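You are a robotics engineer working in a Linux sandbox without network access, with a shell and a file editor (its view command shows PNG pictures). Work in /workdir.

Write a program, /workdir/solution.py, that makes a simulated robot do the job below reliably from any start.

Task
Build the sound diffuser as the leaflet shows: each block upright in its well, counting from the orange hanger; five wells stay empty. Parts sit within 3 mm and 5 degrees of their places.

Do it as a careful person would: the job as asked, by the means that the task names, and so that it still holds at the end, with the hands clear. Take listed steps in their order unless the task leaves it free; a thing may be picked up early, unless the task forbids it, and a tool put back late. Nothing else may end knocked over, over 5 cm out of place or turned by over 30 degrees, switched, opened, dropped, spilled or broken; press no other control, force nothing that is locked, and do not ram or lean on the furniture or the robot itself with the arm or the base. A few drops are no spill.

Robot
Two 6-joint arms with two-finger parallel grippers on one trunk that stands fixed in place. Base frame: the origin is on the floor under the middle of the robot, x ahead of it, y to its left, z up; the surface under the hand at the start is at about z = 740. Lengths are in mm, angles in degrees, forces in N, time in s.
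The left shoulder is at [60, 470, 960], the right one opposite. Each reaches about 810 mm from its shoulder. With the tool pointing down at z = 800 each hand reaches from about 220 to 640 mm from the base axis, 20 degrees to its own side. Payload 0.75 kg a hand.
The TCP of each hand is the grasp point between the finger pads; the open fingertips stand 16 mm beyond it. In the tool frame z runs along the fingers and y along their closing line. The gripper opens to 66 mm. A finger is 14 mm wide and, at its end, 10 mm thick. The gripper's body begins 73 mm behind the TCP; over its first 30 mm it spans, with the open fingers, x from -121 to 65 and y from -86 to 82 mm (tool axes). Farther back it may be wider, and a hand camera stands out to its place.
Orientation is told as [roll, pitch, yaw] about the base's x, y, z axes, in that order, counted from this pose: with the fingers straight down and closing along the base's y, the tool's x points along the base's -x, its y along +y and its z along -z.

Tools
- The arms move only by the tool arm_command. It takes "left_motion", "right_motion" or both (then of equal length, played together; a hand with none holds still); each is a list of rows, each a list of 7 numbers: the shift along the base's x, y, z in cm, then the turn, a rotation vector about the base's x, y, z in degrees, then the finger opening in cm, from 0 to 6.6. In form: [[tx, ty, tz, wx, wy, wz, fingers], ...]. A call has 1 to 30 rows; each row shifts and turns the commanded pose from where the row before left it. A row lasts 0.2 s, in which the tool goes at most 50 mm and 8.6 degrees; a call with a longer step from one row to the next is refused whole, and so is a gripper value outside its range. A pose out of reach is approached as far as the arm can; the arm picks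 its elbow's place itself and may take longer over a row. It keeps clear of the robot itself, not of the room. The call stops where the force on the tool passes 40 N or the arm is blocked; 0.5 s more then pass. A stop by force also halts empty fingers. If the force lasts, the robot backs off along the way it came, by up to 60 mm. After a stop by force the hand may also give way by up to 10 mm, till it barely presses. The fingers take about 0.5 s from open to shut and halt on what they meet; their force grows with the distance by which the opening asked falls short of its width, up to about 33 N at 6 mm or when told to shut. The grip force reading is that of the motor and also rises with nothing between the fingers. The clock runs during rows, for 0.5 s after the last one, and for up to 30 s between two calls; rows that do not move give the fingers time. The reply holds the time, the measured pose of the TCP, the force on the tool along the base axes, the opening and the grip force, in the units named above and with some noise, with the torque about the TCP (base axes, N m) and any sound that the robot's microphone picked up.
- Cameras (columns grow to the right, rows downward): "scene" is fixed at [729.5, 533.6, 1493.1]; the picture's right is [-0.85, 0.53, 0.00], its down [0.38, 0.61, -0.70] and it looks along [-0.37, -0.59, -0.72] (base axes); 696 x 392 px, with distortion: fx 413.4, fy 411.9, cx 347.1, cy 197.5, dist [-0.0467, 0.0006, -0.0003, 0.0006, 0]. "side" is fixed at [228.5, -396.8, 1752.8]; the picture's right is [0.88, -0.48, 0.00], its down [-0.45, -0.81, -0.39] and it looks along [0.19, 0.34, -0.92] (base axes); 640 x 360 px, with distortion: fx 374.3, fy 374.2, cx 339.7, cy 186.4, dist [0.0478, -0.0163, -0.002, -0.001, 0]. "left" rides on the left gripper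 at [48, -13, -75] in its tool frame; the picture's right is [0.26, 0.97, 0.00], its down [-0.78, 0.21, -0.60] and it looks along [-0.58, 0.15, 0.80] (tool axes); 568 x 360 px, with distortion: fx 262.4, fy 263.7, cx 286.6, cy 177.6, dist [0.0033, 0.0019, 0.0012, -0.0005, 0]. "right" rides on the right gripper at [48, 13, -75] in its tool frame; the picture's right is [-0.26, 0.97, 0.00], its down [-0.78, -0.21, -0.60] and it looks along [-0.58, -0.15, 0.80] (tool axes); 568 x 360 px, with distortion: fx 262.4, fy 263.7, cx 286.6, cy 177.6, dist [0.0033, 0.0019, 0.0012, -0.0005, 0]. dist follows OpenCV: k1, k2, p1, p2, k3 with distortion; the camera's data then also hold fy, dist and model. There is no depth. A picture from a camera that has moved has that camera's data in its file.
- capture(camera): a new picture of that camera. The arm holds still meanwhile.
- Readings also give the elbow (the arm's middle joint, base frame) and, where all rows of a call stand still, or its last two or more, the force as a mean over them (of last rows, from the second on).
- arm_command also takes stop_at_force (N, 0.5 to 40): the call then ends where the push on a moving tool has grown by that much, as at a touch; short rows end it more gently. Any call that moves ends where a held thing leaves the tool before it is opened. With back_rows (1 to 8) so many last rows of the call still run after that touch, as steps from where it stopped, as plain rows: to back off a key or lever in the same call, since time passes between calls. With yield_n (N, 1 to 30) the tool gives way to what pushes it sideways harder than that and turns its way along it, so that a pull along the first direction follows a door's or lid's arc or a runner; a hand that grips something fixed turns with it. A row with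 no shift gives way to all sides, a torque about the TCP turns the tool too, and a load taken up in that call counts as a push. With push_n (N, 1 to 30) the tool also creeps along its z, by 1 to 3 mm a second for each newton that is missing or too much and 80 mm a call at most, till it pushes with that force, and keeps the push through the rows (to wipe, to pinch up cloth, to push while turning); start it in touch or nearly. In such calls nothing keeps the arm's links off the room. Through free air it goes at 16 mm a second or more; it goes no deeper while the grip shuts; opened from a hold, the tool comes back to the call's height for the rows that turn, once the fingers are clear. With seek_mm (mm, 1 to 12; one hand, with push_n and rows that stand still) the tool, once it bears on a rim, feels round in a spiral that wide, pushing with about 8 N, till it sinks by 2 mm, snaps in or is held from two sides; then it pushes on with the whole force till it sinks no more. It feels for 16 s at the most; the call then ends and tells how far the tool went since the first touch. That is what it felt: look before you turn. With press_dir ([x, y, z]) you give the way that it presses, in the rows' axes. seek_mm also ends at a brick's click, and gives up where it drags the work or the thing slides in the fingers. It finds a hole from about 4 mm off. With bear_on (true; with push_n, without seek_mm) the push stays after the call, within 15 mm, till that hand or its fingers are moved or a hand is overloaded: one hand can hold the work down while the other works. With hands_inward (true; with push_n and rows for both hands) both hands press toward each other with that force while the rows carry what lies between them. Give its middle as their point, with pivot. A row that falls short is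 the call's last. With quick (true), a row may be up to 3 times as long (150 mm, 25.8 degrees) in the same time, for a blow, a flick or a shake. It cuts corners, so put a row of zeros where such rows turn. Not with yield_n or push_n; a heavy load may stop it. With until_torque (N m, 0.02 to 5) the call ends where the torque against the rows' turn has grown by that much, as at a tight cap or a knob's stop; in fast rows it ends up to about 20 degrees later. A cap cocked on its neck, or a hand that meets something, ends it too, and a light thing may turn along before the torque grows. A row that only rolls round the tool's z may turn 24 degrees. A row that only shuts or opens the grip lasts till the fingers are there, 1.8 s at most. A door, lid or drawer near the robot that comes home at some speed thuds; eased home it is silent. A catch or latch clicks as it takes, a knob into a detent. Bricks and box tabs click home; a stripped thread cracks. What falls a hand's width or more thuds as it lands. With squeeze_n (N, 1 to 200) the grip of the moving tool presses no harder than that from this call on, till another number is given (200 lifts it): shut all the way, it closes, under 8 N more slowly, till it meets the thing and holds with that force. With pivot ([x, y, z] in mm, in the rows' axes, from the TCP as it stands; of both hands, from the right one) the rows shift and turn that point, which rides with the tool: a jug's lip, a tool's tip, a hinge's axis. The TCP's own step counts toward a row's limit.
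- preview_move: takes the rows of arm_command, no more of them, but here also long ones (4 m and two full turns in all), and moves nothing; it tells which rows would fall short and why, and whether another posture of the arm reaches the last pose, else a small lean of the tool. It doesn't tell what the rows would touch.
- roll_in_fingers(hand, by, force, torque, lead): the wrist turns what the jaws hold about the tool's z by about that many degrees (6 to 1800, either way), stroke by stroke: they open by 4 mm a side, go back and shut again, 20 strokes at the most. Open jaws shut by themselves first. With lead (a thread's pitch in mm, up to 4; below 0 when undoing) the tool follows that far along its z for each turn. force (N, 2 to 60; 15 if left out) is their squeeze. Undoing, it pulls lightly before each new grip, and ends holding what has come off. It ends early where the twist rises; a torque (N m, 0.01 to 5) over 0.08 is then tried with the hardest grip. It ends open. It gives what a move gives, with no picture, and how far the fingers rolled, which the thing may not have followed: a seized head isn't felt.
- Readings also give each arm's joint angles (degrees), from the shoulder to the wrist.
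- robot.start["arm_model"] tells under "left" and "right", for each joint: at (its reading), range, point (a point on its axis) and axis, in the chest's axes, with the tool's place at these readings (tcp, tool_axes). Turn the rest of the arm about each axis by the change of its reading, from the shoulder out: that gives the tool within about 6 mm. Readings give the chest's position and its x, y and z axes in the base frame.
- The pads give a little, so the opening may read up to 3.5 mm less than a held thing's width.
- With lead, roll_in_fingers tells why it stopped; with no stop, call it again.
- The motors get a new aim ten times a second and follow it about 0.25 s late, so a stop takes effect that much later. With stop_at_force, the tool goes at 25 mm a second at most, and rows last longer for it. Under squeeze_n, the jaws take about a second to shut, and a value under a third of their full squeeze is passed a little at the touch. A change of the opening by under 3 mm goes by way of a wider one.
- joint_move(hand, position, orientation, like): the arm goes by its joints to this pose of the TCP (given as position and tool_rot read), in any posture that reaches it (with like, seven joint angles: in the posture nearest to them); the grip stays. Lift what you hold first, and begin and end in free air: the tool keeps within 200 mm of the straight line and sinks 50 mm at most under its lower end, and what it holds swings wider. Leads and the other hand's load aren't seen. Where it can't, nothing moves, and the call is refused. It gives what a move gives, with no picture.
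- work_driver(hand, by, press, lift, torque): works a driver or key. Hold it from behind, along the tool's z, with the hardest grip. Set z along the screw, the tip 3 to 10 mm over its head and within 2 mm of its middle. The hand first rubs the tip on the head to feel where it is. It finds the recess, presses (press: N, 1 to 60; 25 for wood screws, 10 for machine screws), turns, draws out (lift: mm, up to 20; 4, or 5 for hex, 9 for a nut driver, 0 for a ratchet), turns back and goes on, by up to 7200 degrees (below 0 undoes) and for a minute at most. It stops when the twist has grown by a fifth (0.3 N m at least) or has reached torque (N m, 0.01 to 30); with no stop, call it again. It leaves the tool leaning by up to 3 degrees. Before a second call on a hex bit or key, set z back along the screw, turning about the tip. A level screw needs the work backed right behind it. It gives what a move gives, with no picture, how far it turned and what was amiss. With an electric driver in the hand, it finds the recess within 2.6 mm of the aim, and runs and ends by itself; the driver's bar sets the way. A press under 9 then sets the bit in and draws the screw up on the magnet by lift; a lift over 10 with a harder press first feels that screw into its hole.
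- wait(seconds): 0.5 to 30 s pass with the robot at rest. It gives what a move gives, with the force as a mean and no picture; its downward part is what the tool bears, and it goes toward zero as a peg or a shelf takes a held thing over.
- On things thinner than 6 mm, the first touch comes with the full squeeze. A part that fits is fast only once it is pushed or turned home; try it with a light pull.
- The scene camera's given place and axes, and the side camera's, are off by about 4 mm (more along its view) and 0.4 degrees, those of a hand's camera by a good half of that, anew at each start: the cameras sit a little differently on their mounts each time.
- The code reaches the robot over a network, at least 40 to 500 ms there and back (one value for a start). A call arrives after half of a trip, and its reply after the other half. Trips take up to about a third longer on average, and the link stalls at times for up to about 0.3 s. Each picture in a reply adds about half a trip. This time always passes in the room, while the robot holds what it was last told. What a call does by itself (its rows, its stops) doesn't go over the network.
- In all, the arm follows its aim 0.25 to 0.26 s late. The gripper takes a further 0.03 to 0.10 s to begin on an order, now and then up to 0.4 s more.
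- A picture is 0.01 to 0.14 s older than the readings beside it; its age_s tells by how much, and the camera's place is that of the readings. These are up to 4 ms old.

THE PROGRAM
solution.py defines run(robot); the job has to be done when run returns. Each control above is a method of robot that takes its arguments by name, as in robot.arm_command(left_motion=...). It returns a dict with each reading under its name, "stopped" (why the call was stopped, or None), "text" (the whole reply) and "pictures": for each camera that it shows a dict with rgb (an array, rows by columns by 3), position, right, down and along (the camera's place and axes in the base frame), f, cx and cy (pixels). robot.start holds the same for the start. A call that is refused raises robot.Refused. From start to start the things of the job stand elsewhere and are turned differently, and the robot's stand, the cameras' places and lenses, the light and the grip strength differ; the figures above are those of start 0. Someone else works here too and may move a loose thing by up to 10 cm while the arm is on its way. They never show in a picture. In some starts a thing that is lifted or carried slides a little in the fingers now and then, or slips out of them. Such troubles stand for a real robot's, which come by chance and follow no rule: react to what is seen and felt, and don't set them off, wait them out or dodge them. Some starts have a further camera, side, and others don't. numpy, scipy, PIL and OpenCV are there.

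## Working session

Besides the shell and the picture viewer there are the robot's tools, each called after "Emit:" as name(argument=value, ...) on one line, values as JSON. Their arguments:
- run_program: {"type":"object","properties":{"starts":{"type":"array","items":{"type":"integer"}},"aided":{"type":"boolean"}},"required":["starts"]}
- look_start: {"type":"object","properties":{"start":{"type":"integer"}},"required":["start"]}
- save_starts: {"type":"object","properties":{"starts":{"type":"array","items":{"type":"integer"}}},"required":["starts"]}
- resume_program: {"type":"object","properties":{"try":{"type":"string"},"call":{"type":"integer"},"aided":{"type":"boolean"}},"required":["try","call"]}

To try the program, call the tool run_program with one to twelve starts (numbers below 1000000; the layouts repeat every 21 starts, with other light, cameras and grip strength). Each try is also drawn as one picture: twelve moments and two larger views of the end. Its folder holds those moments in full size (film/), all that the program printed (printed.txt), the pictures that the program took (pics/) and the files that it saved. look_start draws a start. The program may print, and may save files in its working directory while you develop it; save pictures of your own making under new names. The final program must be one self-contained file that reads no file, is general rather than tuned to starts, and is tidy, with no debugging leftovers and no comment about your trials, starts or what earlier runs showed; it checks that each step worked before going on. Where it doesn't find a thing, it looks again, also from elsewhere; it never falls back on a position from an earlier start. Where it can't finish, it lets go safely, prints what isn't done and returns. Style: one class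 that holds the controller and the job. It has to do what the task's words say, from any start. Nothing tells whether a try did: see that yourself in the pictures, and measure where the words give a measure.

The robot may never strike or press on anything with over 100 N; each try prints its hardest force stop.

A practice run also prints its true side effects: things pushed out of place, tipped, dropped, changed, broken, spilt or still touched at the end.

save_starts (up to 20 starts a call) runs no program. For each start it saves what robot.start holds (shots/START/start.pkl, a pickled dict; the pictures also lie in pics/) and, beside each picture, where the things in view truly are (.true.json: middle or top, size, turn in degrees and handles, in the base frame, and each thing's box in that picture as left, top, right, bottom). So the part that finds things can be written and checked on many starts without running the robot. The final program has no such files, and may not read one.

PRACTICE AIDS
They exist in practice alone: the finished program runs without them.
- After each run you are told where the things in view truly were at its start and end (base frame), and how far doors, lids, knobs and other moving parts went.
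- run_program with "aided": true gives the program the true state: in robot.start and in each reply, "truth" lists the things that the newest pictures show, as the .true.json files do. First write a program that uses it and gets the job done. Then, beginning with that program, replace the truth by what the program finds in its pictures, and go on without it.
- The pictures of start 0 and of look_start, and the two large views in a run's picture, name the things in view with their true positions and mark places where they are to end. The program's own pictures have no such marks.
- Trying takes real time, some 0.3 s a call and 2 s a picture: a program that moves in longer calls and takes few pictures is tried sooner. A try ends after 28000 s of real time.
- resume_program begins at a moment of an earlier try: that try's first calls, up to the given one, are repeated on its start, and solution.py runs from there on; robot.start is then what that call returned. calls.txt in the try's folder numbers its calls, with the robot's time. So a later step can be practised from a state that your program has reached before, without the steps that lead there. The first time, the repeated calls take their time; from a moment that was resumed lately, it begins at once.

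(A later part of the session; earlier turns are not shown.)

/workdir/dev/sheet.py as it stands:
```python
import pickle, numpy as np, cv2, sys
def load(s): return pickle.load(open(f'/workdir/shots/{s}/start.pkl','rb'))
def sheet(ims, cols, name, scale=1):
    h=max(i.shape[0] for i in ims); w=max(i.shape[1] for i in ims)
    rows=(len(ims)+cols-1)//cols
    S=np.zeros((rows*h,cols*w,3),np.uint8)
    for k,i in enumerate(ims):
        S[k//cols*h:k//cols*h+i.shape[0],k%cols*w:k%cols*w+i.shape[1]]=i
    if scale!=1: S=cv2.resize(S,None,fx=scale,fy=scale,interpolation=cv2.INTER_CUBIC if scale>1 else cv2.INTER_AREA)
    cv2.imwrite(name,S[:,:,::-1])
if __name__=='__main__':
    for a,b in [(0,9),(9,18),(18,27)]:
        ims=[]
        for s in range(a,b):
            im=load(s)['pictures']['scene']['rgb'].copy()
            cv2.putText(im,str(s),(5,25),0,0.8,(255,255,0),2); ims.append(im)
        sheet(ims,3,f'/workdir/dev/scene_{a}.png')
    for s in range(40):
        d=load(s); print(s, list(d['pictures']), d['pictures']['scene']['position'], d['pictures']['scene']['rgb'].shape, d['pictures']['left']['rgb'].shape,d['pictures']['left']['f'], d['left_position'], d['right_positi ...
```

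View /workdir/dev/z.png

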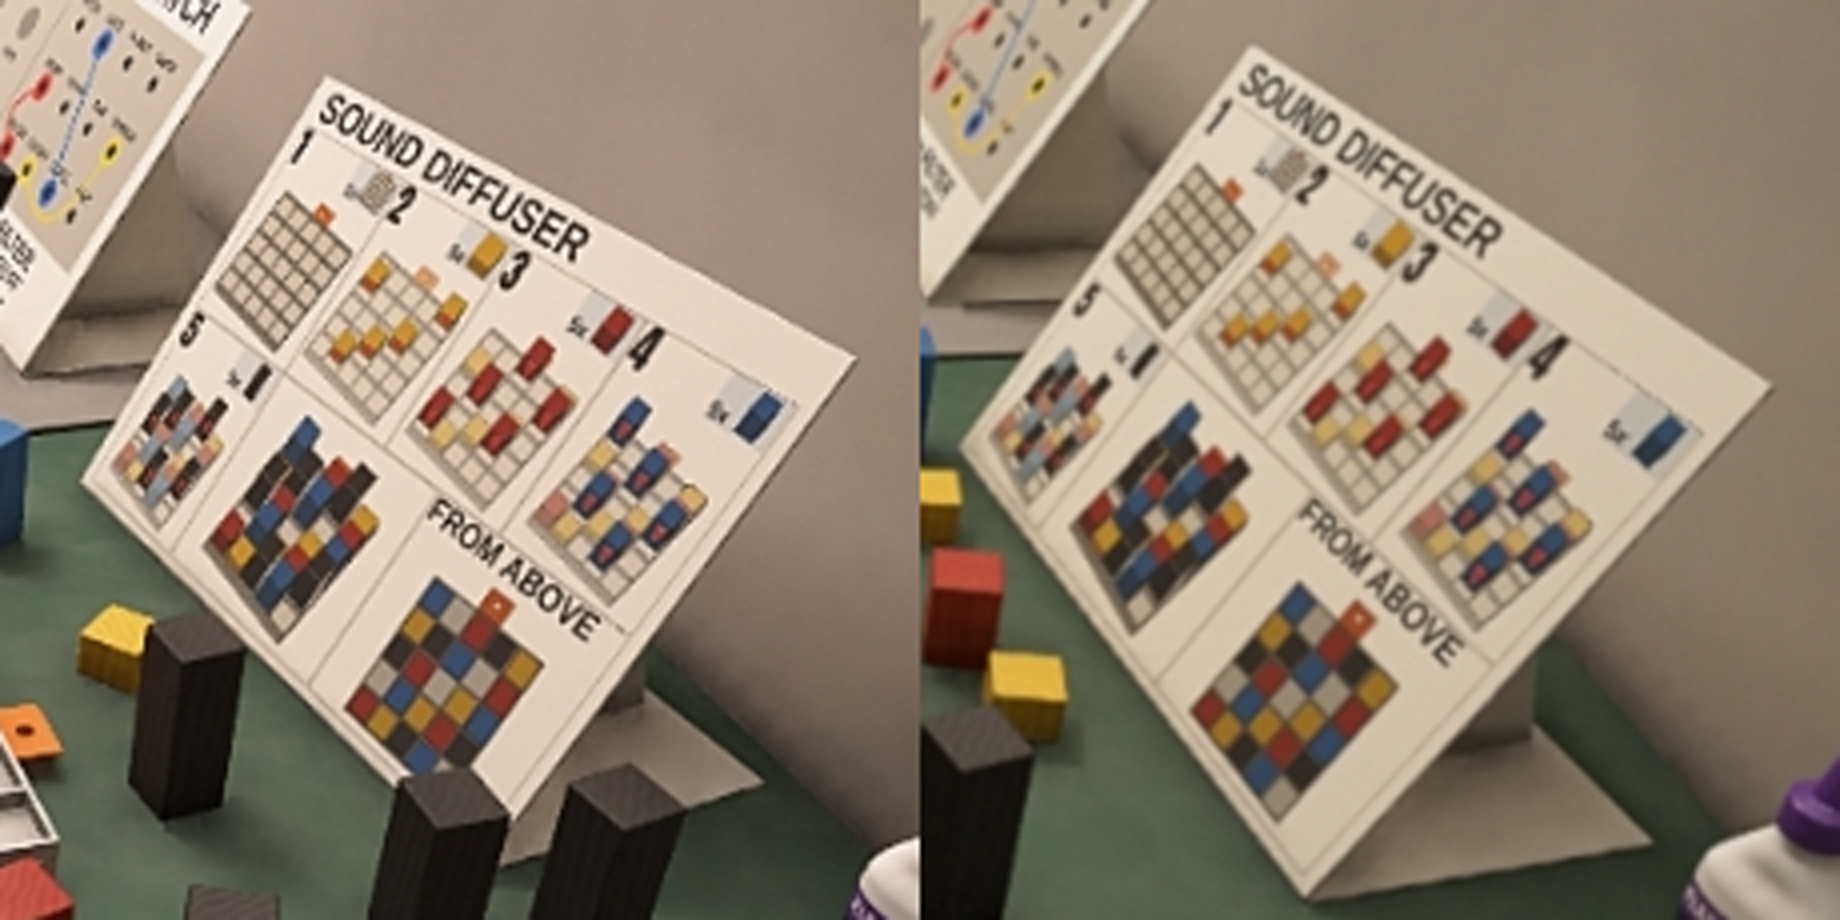

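View /workdir/dev/side.png

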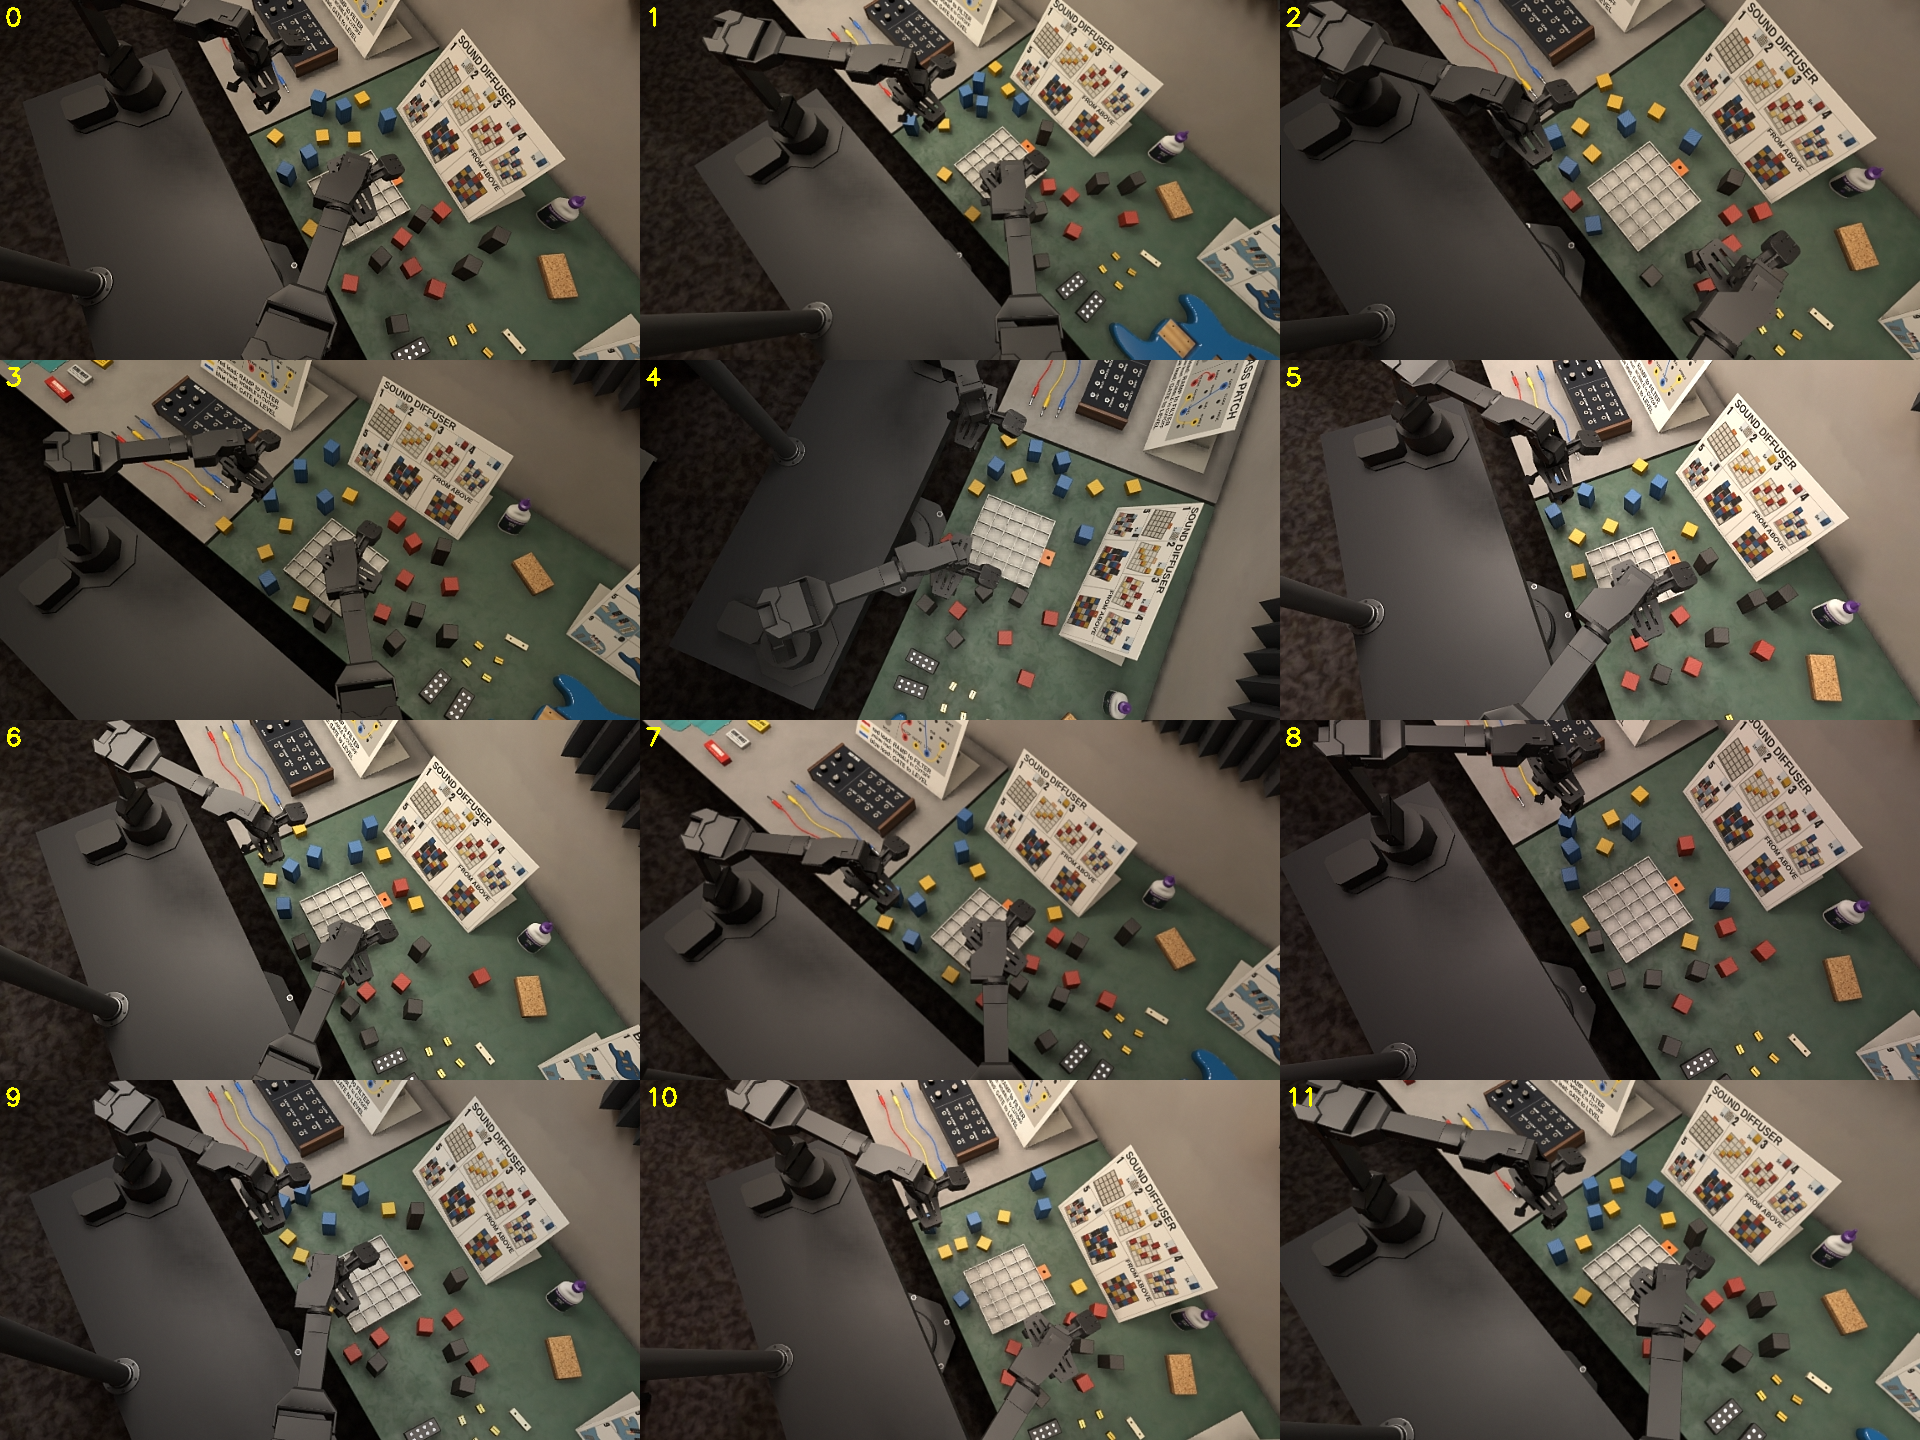

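```bash
cd /workdir; cat > solution.py <<'E'
import time, os, pickle, numpy as np
def run(robot):
    print(os.getcwd(), os.listdir('.'), [a for a in dir(robot) if not a.startswith('_')])
    print(robot.start.keys())
    print(robot.start.get('truth'))
    def T(name, f, **k):
        t=time.time(); r=f(**k)
        print('---',name, round(time.time()-t,2), list(r.keys()), list(r.get('pictures',{}).keys()))
        print(r['text'])
        return r
    r=T('move', robot.arm_command, right_motion=[[0,0,2,0,0,0,6.6]]*3)
    t=time.time(); print([ (k,v['rgb'].shape) for k,v in r['pictures'].items()], time.time()-t)
    r=T('move2', robot.arm_command, left_motion=[[0,0,-2,0,0,0,6.6]]*3, right_motion=[[0,0,0,0,0,0,6.6]]*3)
    r=T('cap', robot.capture, camera='right')
    print(r.get('truth'))
    r=T('wait', robot.wait, seconds=0.5)
    r=T('prev', robot.preview_move, right_motion=[[20,20,-20,0,0,0,6.6]])
    r=T('jm', robot.joint_move, hand='right', position=[400,-200,1000], orientation=[0,-30,20])
    r=T('cap', robot.capture, camera='right')
    r=T('cap', robot.capture, camera='scene')
E
```

```text
(no output)
```

Emit:
run_program(starts=[0], aided=true)

```text
start 0: the program ran to its end; ended at 7 s after 8 calls; force stops 0; side effects: none; picture: runs/004_start0/film.png
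truly, at the start (base frame, mm): diffuser block middle [398.0, 86.0, 780.0], turned 3.0 degrees; diffuser block middle [483.0, -323.0, 767.0], turned 89.0 degrees; diffuser block middle [705.0, -368.0, 792.0], turned -60.0 degrees; diffuser block middle [305.0, -101.0, 755.0], turned -154.0 degrees; diffuser block middle [343.0, 207.0, 755.0], turned 22.0 degrees; diffuser block middle [373.0, -420.0, 792.0], turned 69.0 degrees; diffuser block middle [317.0, 69.0, 780.0], turned -147.0 degrees; diffuser block middle [507.0, -397.0, 767.0], turned 130.0 degrees; diffuser block middle [417.0, -270.0, 792.0], turned -167.0 degrees; diffuser block middle [504.0, -246.0, 767.0], turned -69.0 degrees; diffuser block middle [469.0, 140.0, 755.0], turned -113.0 degrees; diffuser block middle [509.0, 239.0, 780.0], turned -49.0 degrees; diffuser block middle [562.0, 177.0, 780.0], turned 178.0 degrees; diffuser block middle [643.0, 201.0, 755.0], turned 0.0 degrees; diffuser block middle [325.0, -282.0, 767.0], turned -39.0 degrees; diffuser block middle [600.0, -392.0, 792.0], turned -150.0 degrees
truly, at the end (base frame, mm): diffuser block middle [398.0, 86.0, 780.0], turned 3.0 degrees; diffuser block middle [483.0, -323.0, 767.0], turned 89.0 degrees; diffuser block middle [705.0, -368.0, 792.0], turned -60.0 degrees; diffuser block middle [305.0, -101.0, 755.0], turned -154.0 degrees; diffuser block middle [343.0, 207.0, 755.0], turned 22.0 degrees; diffuser block middle [373.0, -420.0, 792.0], turned 69.0 degrees; diffuser block middle [317.0, 69.0, 780.0], turned -147.0 degrees; diffuser block middle [507.0, -397.0, 767.0], turned 130.0 degrees; diffuser block middle [417.0, -270.0, 792.0], turned -167.0 degrees; diffuser block middle [504.0, -246.0, 767.0],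 turned -69.0 degrees; diffuser block middle [469.0, 140.0, 755.0], turned -113.0 degrees; diffuser block middle [509.0, 239.0, 780.0], turned -49.0 degrees; diffuser block middle [562.0, 177.0, 780.0], turned 178.0 degrees; diffuser block middle [643.0, 201.0, 755.0], turned 0.0 degrees; diffuser block middle [325.0, -282.0, 767.0], turned -39.0 degrees; diffuser block middle [600.0, -392.0, 792.0], turned -150.0 degrees
ger_gap', 'left_grip_force', 'left_joint angles', 'left_elbow', 'right_position', 'right_tool_rot', 'right_force', 'right_mean force', 'right_wrist_torque', 'right_finger_gap', 'right_grip_force', 'right_joint angles', 'right_elbow', 'chest position', 'chest axes', 'truth', 'pictures'] []
time_s: 4.1
left_position: [326.4, 136.5, 996.8]
left_tool_rot: [0.6, 0.5, -0.2]
left_force: [3.3, -3.2, 2.7]
left_mean force: [2.7, -3.6, 2.63]
left_wrist_torque: [0.08, 0.07, -0.01]
left_finger_gap: 66.0
left_grip_force: 0.0
left_joint angles: [51.4, 14.3, 0.0, 83.3, 0.0, 83.2, 51.1]
left_elbow: [141.1, 369.8, 1237.8]
right_position: [389.8, -147.1, 1003.2]
right_tool_rot: [-1.7, 1.6, 0.2]
right_force: [0.0, -0.6, -3.8]
right_mean force: [-0.26, -0.67, -4.56]
right_wrist_torque: [0.06, -0.08, -0.01]
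right_finger_gap: 66.0
right_grip_force: 0.1
right_joint angles: [44.4, 22.5, 0.0, 69.7, 0.0, 90.2, 44.1]
right_elbow: [181.5, -349.6, 1211.7]
chest position: [0.1, -0.0, 959.8]
chest axes: [[1.0, 0.0, 0.0], [0.0, 1.0, 0.0], [0.0, 0.0, 1.0]]
--- prev 0.28 ['stopped', 'text', 'right hand would fall short', 'truth', 'pictures'] []
right hand would fall short: row 1 (row 1: the arm is stretched; short by 205.0 mm and 0.0 degrees; no clear posture reaches the last pose from here)
--- jm 0.98 ['stopped', 'text', 'time_s', 'left_position', 'left_tool_rot', 'left_force', 'left_wrist_torque', 'left_finger_gap', 'left_grip_force', 'left_joint angles', 'left_elbow', 'right_position', 'right_tool_rot', 'right_force', 'right_wrist_torque', 'right_finger_gap', 'right_grip_force', 'right_joint angles', 'right_elbow', 'chest position', 'chest axes', 'truth', 'pictures'] []
time_s: 6.2
left_position: [326.2, 136.6, 996.5]
left_tool_rot: [0.6, 0.5, -0.2]
left_force: [1.7, -2.1, 2.0]
left_wrist_torque: [0.05, 0.02, 0.02]
left_finger_gap: 66.0
left_grip_force: 0.1
left_joint angles: [51.4, 14.3, 0.0, 83.3, 0.0, 83.2, 51.1]
left_elbow: [141.1, 369.8, 1237.8]
right_position: [398.0, -198.4, 989.4]
right_tool_rot: [-0.4, -28.3, 20.0]
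right_force: [5.3, 6.4, 0.7]
right_wrist_torque: [0.04, 0.11, -0.12]
right_finger_gap: 66.0
right_grip_force: 0.1
right_joint angles: [44.0, 0.3, 0.0, 108.0, -15.9, 46.8, 32.4]
right_elbow: [104.3, -426.8, 1258.2]
chest position: [0.1, -0.0, 959.8]
chest axes: [[1.0, 0.0, 0.0], [0.0, 1.0, 0.0], [0.0, 0.0, 1.0]]
--- cap 1.52 ['stopped', 'text', 'taken', 'truth', 'pictures'] ['right']
taken
--- cap 1.17 ['stopped', 'text', 'taken', 'truth', 'pictures'] ['scene']
taken
```

```bash
cd /workdir; ls -R runs/004_start0; cut -c1-400 runs/004_start0/printed.txt | head -90; cat runs/004_start0/calls.txt
```

```text
runs/004_start0:
calls.txt
film
film.png
pics
printed.txt
solution.py

runs/004_start0/film:
00_0s.png
01_0s.png
02_6s.png
03_6s.png
04_6s.png
05_6s.png
06_7s.png
07_7s.png
08_7s.png
09_7s.png
10_7s.png
11_7s.png

runs/004_start0/pics:
000_left.json
000_left.png
000_right.json
000_right.png
000_scene.json
000_scene.png
000_side.json
000_side.png
003_right.json
003_right.png
008_right.json
008_right.png
009_scene.json
009_scene.png
/workdir/runs/004_start0 ['.link', 'solution.py', 'printed.txt', 'pics'] ['Refused', 'start']
dict_keys(['stopped', 'text', 'time_s', 'left_position', 'left_tool_rot', 'left_force', 'left_wrist_torque', 'left_finger_gap', 'left_grip_force', 'left_joint angles', 'left_elbow', 'right_position', 'right_tool_rot', 'right_force', 'right_wrist_torque', 'right_finger_gap', 'right_grip_force', 'right_joint angles', 'right_elbow', 'chest position', 'chest axes', 'truth', 'pictures', 'arm_model'])
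[{'name': 'diffuser block', 'centre': [398.0, 86.0, 780.0], 'size': [38.0, 38.0, 80.0], 'yaw': 3.0, 'tilt': 0, 'foot_top_z': [740.0, 820.0]}, {'name': 'diffuser block', 'centre': [483.0, -323.0, 767.0], 'size': [38.0, 38.0, 55.0], 'yaw': 89.0, 'tilt': 0, 'foot_top_z': [740.0, 795.0]}, {'name': 'diffuser block', 'centre': [705.0, -368.0, 792.0], 'size': [38.0, 38.0, 105.0], 'yaw': -60.0, 'tilt': 0,
--- move 1.19 ['stopped', 'text', 'time_s', 'left_position', 'left_tool_rot', 'left_force', 'left_wrist_torque', 'left_finger_gap', 'left_grip_force', 'left_joint angles', 'left_elbow', 'right_position', 'right_tool_rot', 'right_force', 'right_wrist_torque', 'right_finger_gap', 'right_grip_force', 'right_joint angles', 'right_elbow', "right joints allow a turn about the tool's z of", 'chest positi
time_s: 1.3
left_position: [326.9, 135.7, 1054.7]
left_tool_rot: [0.9, 0.7, -0.2]
left_force: [2.7, -3.5, 3.0]
left_wrist_torque: [0.06, 0.04, 0.0]
left_finger_gap: 66.0
left_grip_force: 0.1
left_joint angles: [51.4, 14.4, 0.0, 72.0, 0.0, 94.7, 51.1]
left_elbow: [142.4, 369.6, 1236.8]
right_position: [389.3, -147.5, 1001.8]
right_tool_rot: [-1.8, 1.7, 0.2]
right_force: [-0.8, 0.0, -5.1]
right_wrist_torque: [0.07, -0.02, -0.01]
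right_finger_gap: 66.0
right_grip_force: 0.1
right_joint angles: [44.4, 22.6, 0.0, 69.9, 0.0, 90.1, 44.1]
right_elbow: [181.5, -349.6, 1211.7]
right joints allow a turn about the tool's z of: [130.0, -220.0]
chest position: [0.1, -0.0, 959.8]
chest axes: [[1.0, 0.0, 0.0], [0.0, 1.0, 0.0], [0.0, 0.0, 1.0]]
[] 1.9073486328125e-06
--- move2 1.15 ['stopped', 'text', 'time_s', 'left_position', 'left_tool_rot', 'left_force', 'left_wrist_torque', 'left_finger_gap', 'left_grip_force', 'left_joint angles', 'left_elbow', 'right_position', 'right_tool_rot', 'right_force', 'right_wrist_torque', 'right_finger_gap', 'right_grip_force', 'right_joint angles', 'right_elbow', "left joints allow a turn about the tool's z of", "right joints
time_s: 2.6
left_position: [326.4, 136.4, 997.5]
left_tool_rot: [0.5, 0.4, -0.2]
left_force: [2.2, -3.1, 2.8]
left_wrist_torque: [0.07, 0.04, -0.01]
left_finger_gap: 66.0
left_grip_force: 0.1
left_joint angles: [51.4, 14.3, 0.0, 83.1, 0.0, 83.3, 51.1]
left_elbow: [141.1, 369.8, 1237.8]
right_position: [389.5, -147.2, 1002.4]
right_tool_rot: [-1.8, 1.7, 0.2]
right_force: [-0.7, -0.9, -4.0]
right_wrist_torque: [0.09, -0.09, 0.0]
right_finger_gap: 66.0
right_grip_force: 0.0
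right_joint angles: [44.4, 22.5, 0.0, 69.8, 0.0, 90.2, 44.1]
right_elbow: [181.5, -349.6, 1211.7]
left joints allow a turn about the tool's z of: [220.0, -120.0]
right joints allow a turn about the tool's z of: [130.0, -220.0]
chest position: [0.1, -0.0, 959.8]
chest axes: [[1.0, 0.0, 0.0], [0.0, 1.0, 0.0], [0.0, 0.0, 1.0]]
--- cap 1.22 ['stopped', 'text', 'taken', 'truth', 'pictures'] ['right']
taken
[{'name': 'diffuser block', 'centre': [398.0, 86.0, 780.0], 'size': [38.0, 38.0, 80.0], 'yaw': 3.0, 'tilt': 0, 'foot_top_z': [740.0, 820.0]}, {'name': 'diffuser block', 'centre': [483.0, -323.0, 767.0], 'size': [38.0, 38.0, 55.0], 'yaw': 89.0, 'tilt': 0, 'foot_top_z': [740.0, 795.0]}, {'name': 'diffuser block', 'centre': [705.0, -368.0, 792.0], 'size': [38.0, 38.0, 105.0], 'yaw': -60.0, 'tilt': 0,
--- wait 0.75 ['stopped', 'text', 'time_s', 'left_position', 'left_tool_rot', 'left_force', 'left_mean force', 'left_wrist_torque', 'left_finger_gap', 'left_grip_force', 'left_joint angles', 'left_elbow', 'right_position', 'right_tool_rot', 'right_force', 'right_mean force', 'right_wrist_torque', 'right_finger_gap', 'right_grip_force', 'right_joint angles', 'right_elbow', 'chest position', 'chest 
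time_s: 4.1
left_position: [326.4, 136.5, 996.8]
left_tool_rot: [0.6, 0.5, -0.2]
left_force: [3.3, -3.2, 2.7]
left_mean force: [2.7, -3.6, 2.63]
left_wrist_torque: [0.08, 0.07, -0.01]
left_finger_gap: 66.0
left_grip_force: 0.0
left_joint angles: [51.4, 14.3, 0.0, 83.3, 0.0, 83.2, 51.1]
left_elbow: [141.1, 369.8, 1237.8]
right_position: [389.8, -147.1, 1003.2]
right_tool_rot: [-1.7, 1.6, 0.2]
right_force: [0.0, -0.6, -3.8]
right_mean force: [-0.26, -0.67, -4.56]
right_wrist_torque: [0.06, -0.08, -0.01]
right_finger_gap: 66.0
right_grip_force: 0.1
right_joint angles: [44.4, 22.5, 0.0, 69.7, 0.0, 90.2, 44.1]
right_elbow: [181.5, -349.6, 1211.7]
chest position: [0.1, -0.0, 959.8]
chest axes: [[1.0, 0.0, 0.0], [0.0, 1.0, 0.0], [0.0, 0.0, 1.0]]
--- prev 0.28 ['stopped', 'text', 'right hand would fall short', 'truth', 'pictures'] []
right hand would fall short: row 1 (row 1: the arm is stretched; short by 205.0 mm and 0.0 degrees; no clear posture reaches the last pose from here)
--- jm 0.98 ['stopped', 'text', 'time_s', 'left_position', 'left_tool_rot', 'left_force', 'left_wrist_torque', 'left_finger_gap', 'left_grip_force', 'left_joint angles', 'left_elbow', 'right_position', 'right_tool_rot', 'right_force', 'right_wrist_torque', 'right_finger_gap', 'right_grip_force', 'right_joint angles', 'right_elbow', 'chest position', 'chest axes', 'truth', 'pictures'] []
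time_s: 6.2
left_position: [326.2, 136.6, 996.5]
left_tool_rot: [0.6, 0.5, -0.2]
left_force: [1.7, -2.1, 2.0]
left_wrist_torque: [0.05, 0.02, 0.02]
left_finger_gap: 66.0
left_grip_force: 0.1
left_joint angles: [51.4, 14.3, 0.0, 83.3, 0.0, 83.2, 51.1]
left_elbow: [141.1, 369.8, 1237.8]
right_position: [398.0, -198.4, 989.4]
right_tool_rot: [-0.4, -28.3, 20.0]
right_force: [5.3, 6.4, 0.7]
right_wrist_torque: [0.04, 0.11, -0.12]
right_finger_gap: 66.0
right_grip_force: 0.1
1 1.3 s arm_command
2 2.6 s arm_command
3 2.8 s capture
4 4.1 s wait
5 4.4 s preview_move
6 6.2 s joint_move
7 6.3 s capture
8 6.6 s capture
```

View /workdir/runs/004_start0/film.png

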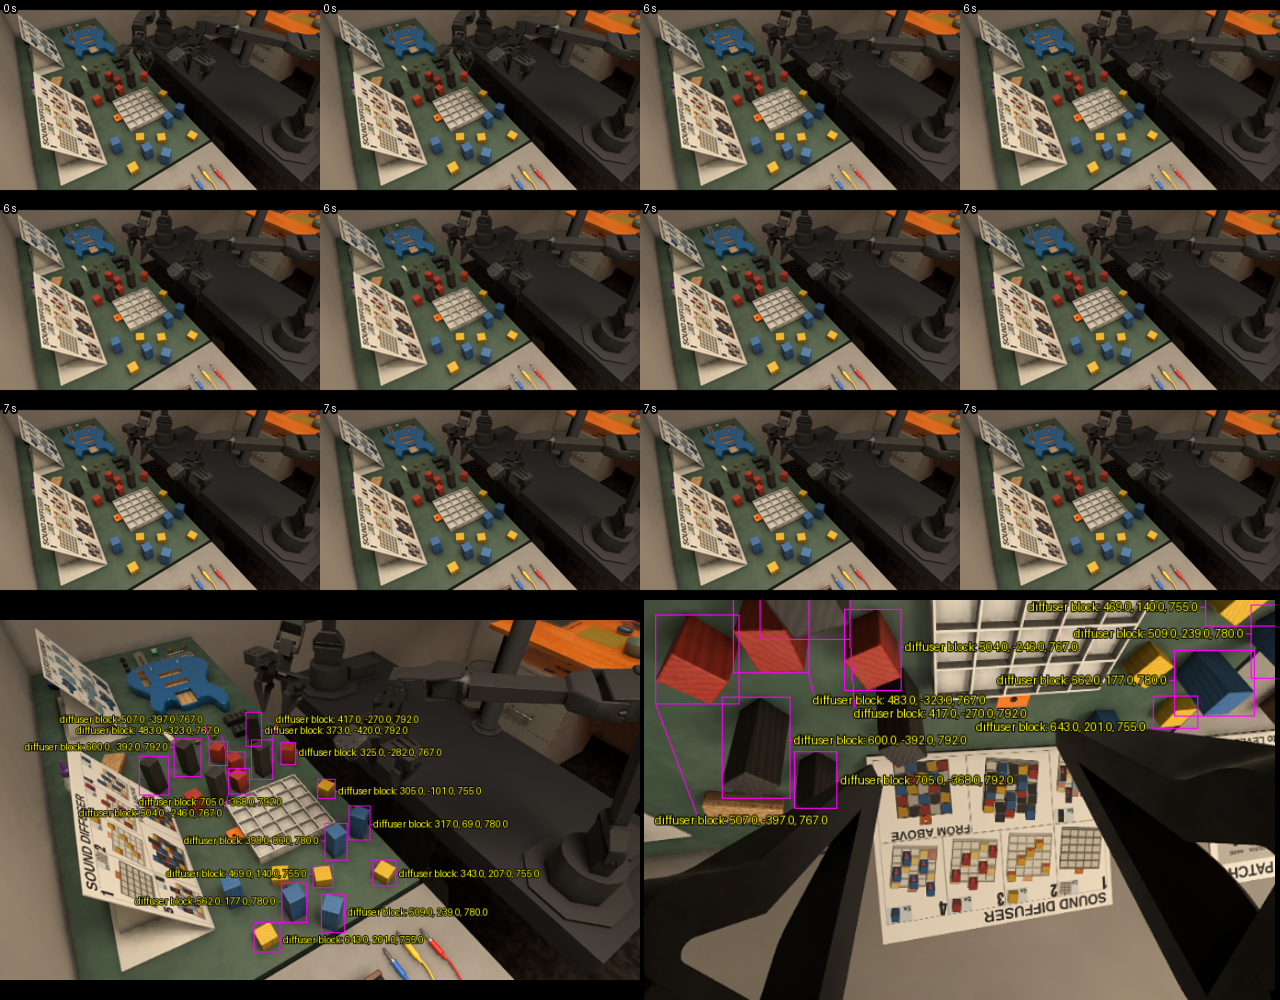

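```bash
cd /workdir; cat > dev/z.py <<'E'
from sheet import *
ims=[]
for s in range(0,12):
    im=load(s)['pictures']['right']['rgb'].copy()
    cv2.putText(im,str(s),(5,25),0,0.8,(255,255,0),2); ims.append(im)
sheet(ims,3,'/workdir/dev/z.png')
sheet([load(17)['pictures']['right']['rgb']],1,'/workdir/dev/z2.png',3)
E
cd dev; python3 z.py
```

```text
(no output)
```

View /workdir/dev/z.png

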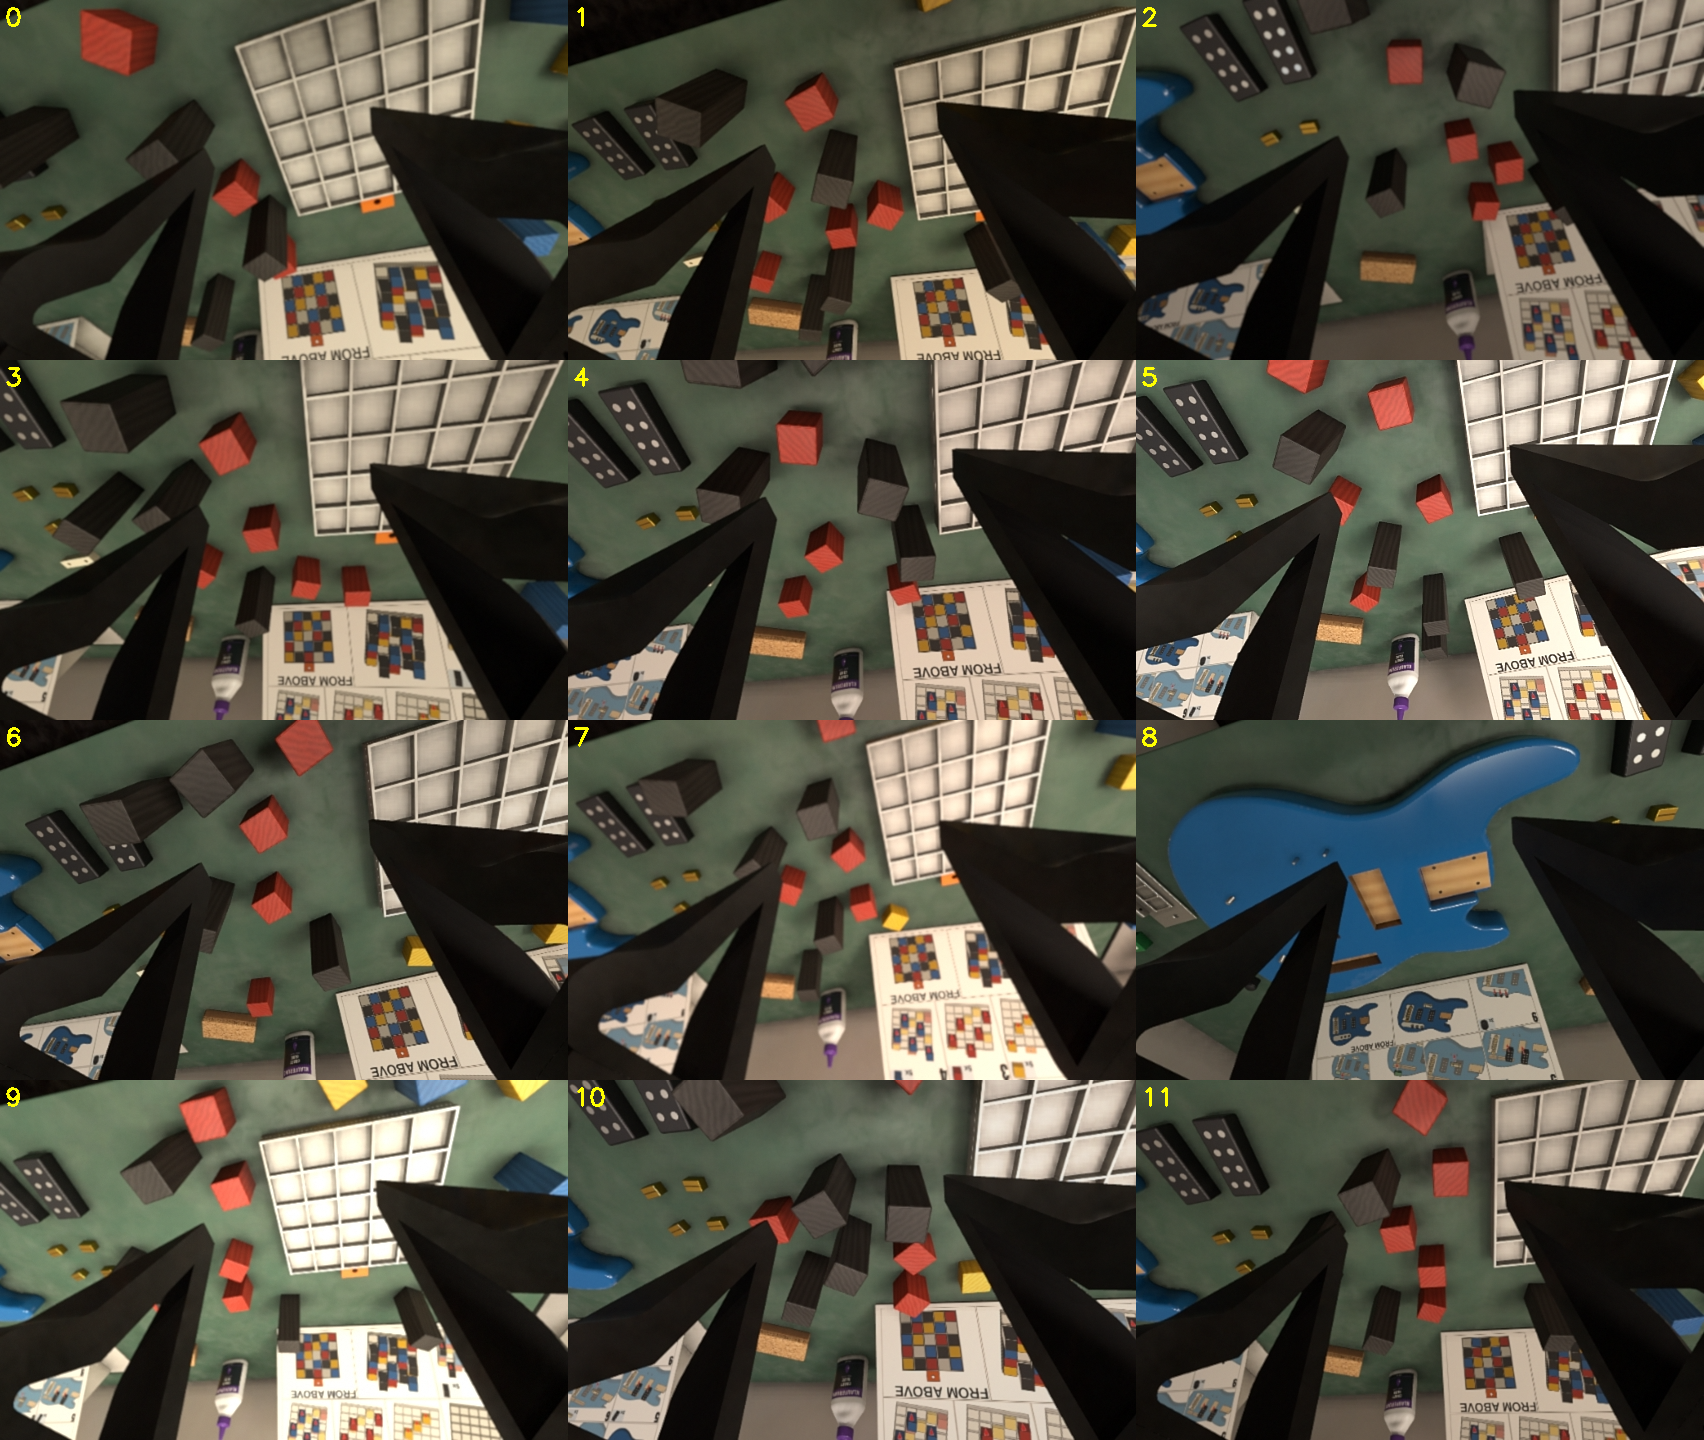

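View /workdir/dev/z2.png

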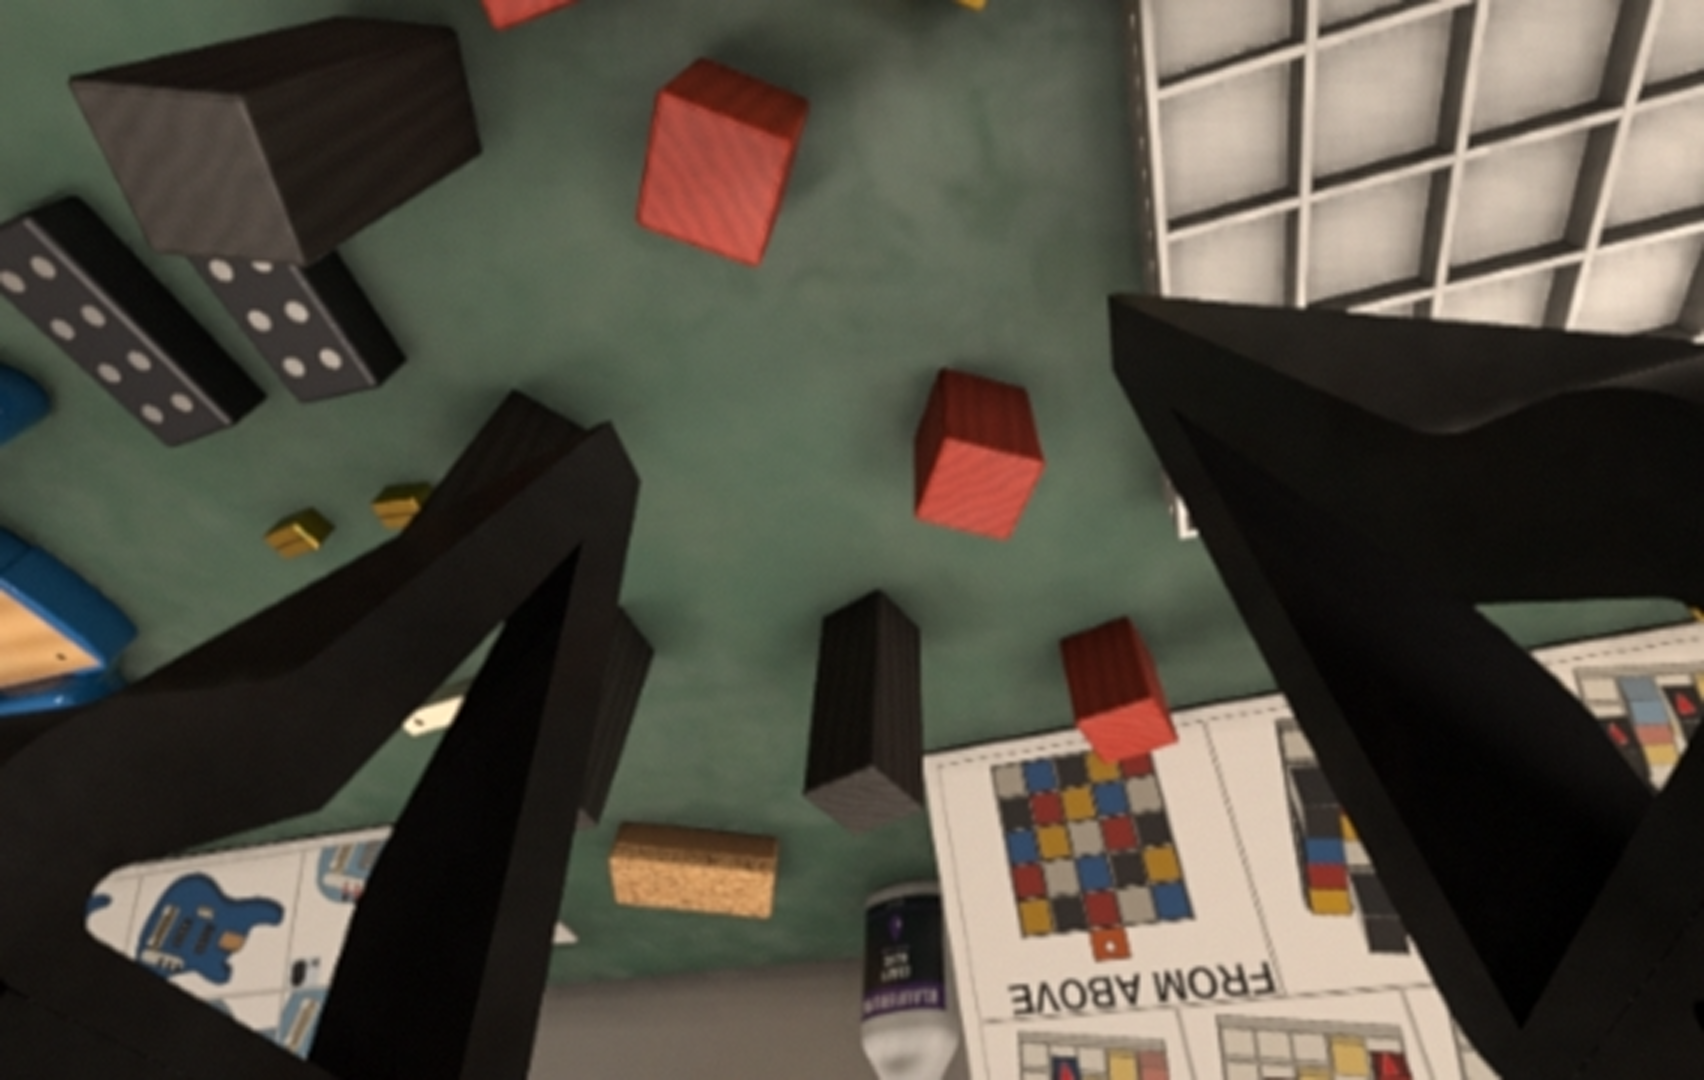

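```bash
cd /workdir; cat > dev/lib.py <<'E'
import numpy as np, cv2, pickle
from scipy.spatial.transform import Rotation as Rot
R0=np.diag([-1.,1,-1])
def rpy2R(rpy): return Rot.from_euler('xyz',rpy,degrees=True).as_matrix()@R0
def R2rpy(R): return Rot.from_matrix(R@R0).as_euler('xyz',degrees=True)
def rv(v): return Rot.from_rotvec(np.radians(v)).as_matrix()
def lg(R): return np.degrees(Rot.from_matrix(R).as_rotvec())
def Rz(a): return rv([0,0,a])
def toolR(yaw,tilt): return Rz(yaw)@rv([0,-tilt,0])@R0
class Cam:
    def __init__(s,p):
        s.p=np.array(p['position'],float); R=np.array([p['right'],p['down'],p['along']],float).T
        u,_,vt=np.linalg.svd(R); s.R=u@vt
        s.K=np.array([[p['f'],0,p['cx']],[0,p['fy'],p['cy']],[0,0,1]]); s.d=np.array(p['dist'],float); s.rgb=p.get('rgb')
    def proj(s,P):
        P=np.asarray(P,float); c=(P-s.p)@s.R; x=c[...,0]/c[...,2]; y=c[...,1]/c[...,2]
        k1,k2,p1,p2,k3=s.d; r2=x*x+y*y; g=1+k1*r2+k2*r2*r2
        xd=x*g+2*p1*x*y+p2*(r2+2*x*x); yd=y*g+p1*(r2+2*y*y)+2*p2*x*y
        return np.stack([s.K[0,0]*xd+s.K[0,2],s.K[1,1]*yd+s.K[1,2]],-1)
    def ray(s,uv):
        uv=np.asarray(uv,float); n=cv2.undistortPoints(uv.reshape(-1,1,2),s.K,s.d).reshape(-1,2)
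        d=np.c_[n,np.ones(len(n))]@s.R.T
        return d.reshape(uv.shape[:-1]+(3,))
    def onz(s,uv,z):
        d=s.ray(uv); return s.p+d*((z-s.p[2])/d[...,2:3])
def load(s): return pickle.load(open(f'/workdir/shots/{s}/start.pkl','rb'))
def sheet(ims, cols, name, scale=1):
    h=max(i.shape[0] for i in ims); w=max(i.shape[1] for i in ims)
    rows=(len(ims)+cols-1)//cols
    S=np.zeros((rows*h,cols*w,3),np.uint8)
    for k,i in enumerate(ims):
        if i.ndim==2: i=np.dstack([i]*3)
        S[k//cols*h:k//cols*h+i.shape[0],k%cols*w:k%cols*w+i.shape[1]]=i
    if scale!=1: S=cv2.resize(S,None,fx=scale,fy=scale,interpolation=cv2.INTER_CUBIC if scale>1 else cv2.INTER_AREA)
    cv2.imwrite(name,S[:,:,::-1])
E
cat > solution.py <<'E'
import sys, time, pickle
sys.path.insert(0,'/workdir/dev')
from lib import *
def run(robot):
    log=[]
    def show(tag,r,h='right'):
        print(tag, r['stopped'], r['time_s'], r[h+'_position'], r[h+'_tool_rot'], r[h+'_joint angles'], r[h+'_force'], r[h+'_finger_gap'])
        log.append((tag,r)); return r
    def cap(c,tag=''):
        r=robot.capture(camera=c); log.append(('cap'+tag,r)); return r
    def jm(h,p,R):
        try: return show('jm %s %s'%(p,np.round(R2rpy(R),1)),robot.joint_move(hand=h,position=list(map(float,p)),orientation=list(map(float,R2rpy(R)))),h)
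        except robot.Refused as e: print('refused',p,e)
    jm('left',[330,250,1050],toolR(0,0))
    jm('right',[450,-150,950],toolR(0,0))
    for k in range(3): show('wait',robot.wait(seconds=0.5))
    for ax in range(3):
        for sg,n in ((1,6),(-1,12),(1,6)):
            for k in range(n):
                row=[0]*6+[6.6]; row[ax]=0.2*sg
                show('step %d %d'%(ax,sg),robot.arm_command(right_motion=[row]))
    # tray views
    for p,yaw,tilt in (([400,-120,900],0,0),([400,-100,900],30,-10),([440,-100,920],0,-25),([400,-150,880],45,0),([360,-80,880],0,0),([400,-80,880],0,20)):
        jm('right',p,toolR(yaw,tilt)); show('w',robot.wait(seconds=0.5)); cap('right')
    jm('right',[400,-100,1000],toolR(0,20))
    for g in (6.6,5,3.8,2,0):
        show('g',robot.arm_command(right_motion=[[0]*6+[g]]*3)); cap('right')
    show('g',robot.arm_command(right_motion=[[0]*6+[6.6]]*3))
    # other gripper
    jm('right',[400,-150,1100],toolR(90,50))
    for yaw in (0,45,90,-45,-90):
        jm('left',[400,120,1050],toolR(yaw,0)); show('w',robot.wait(seconds=0.5),'left'); cap('right'); cap('scene')
    pickle.dump(log,open('log.pkl','wb'))
E
```

```text
(no output)
```

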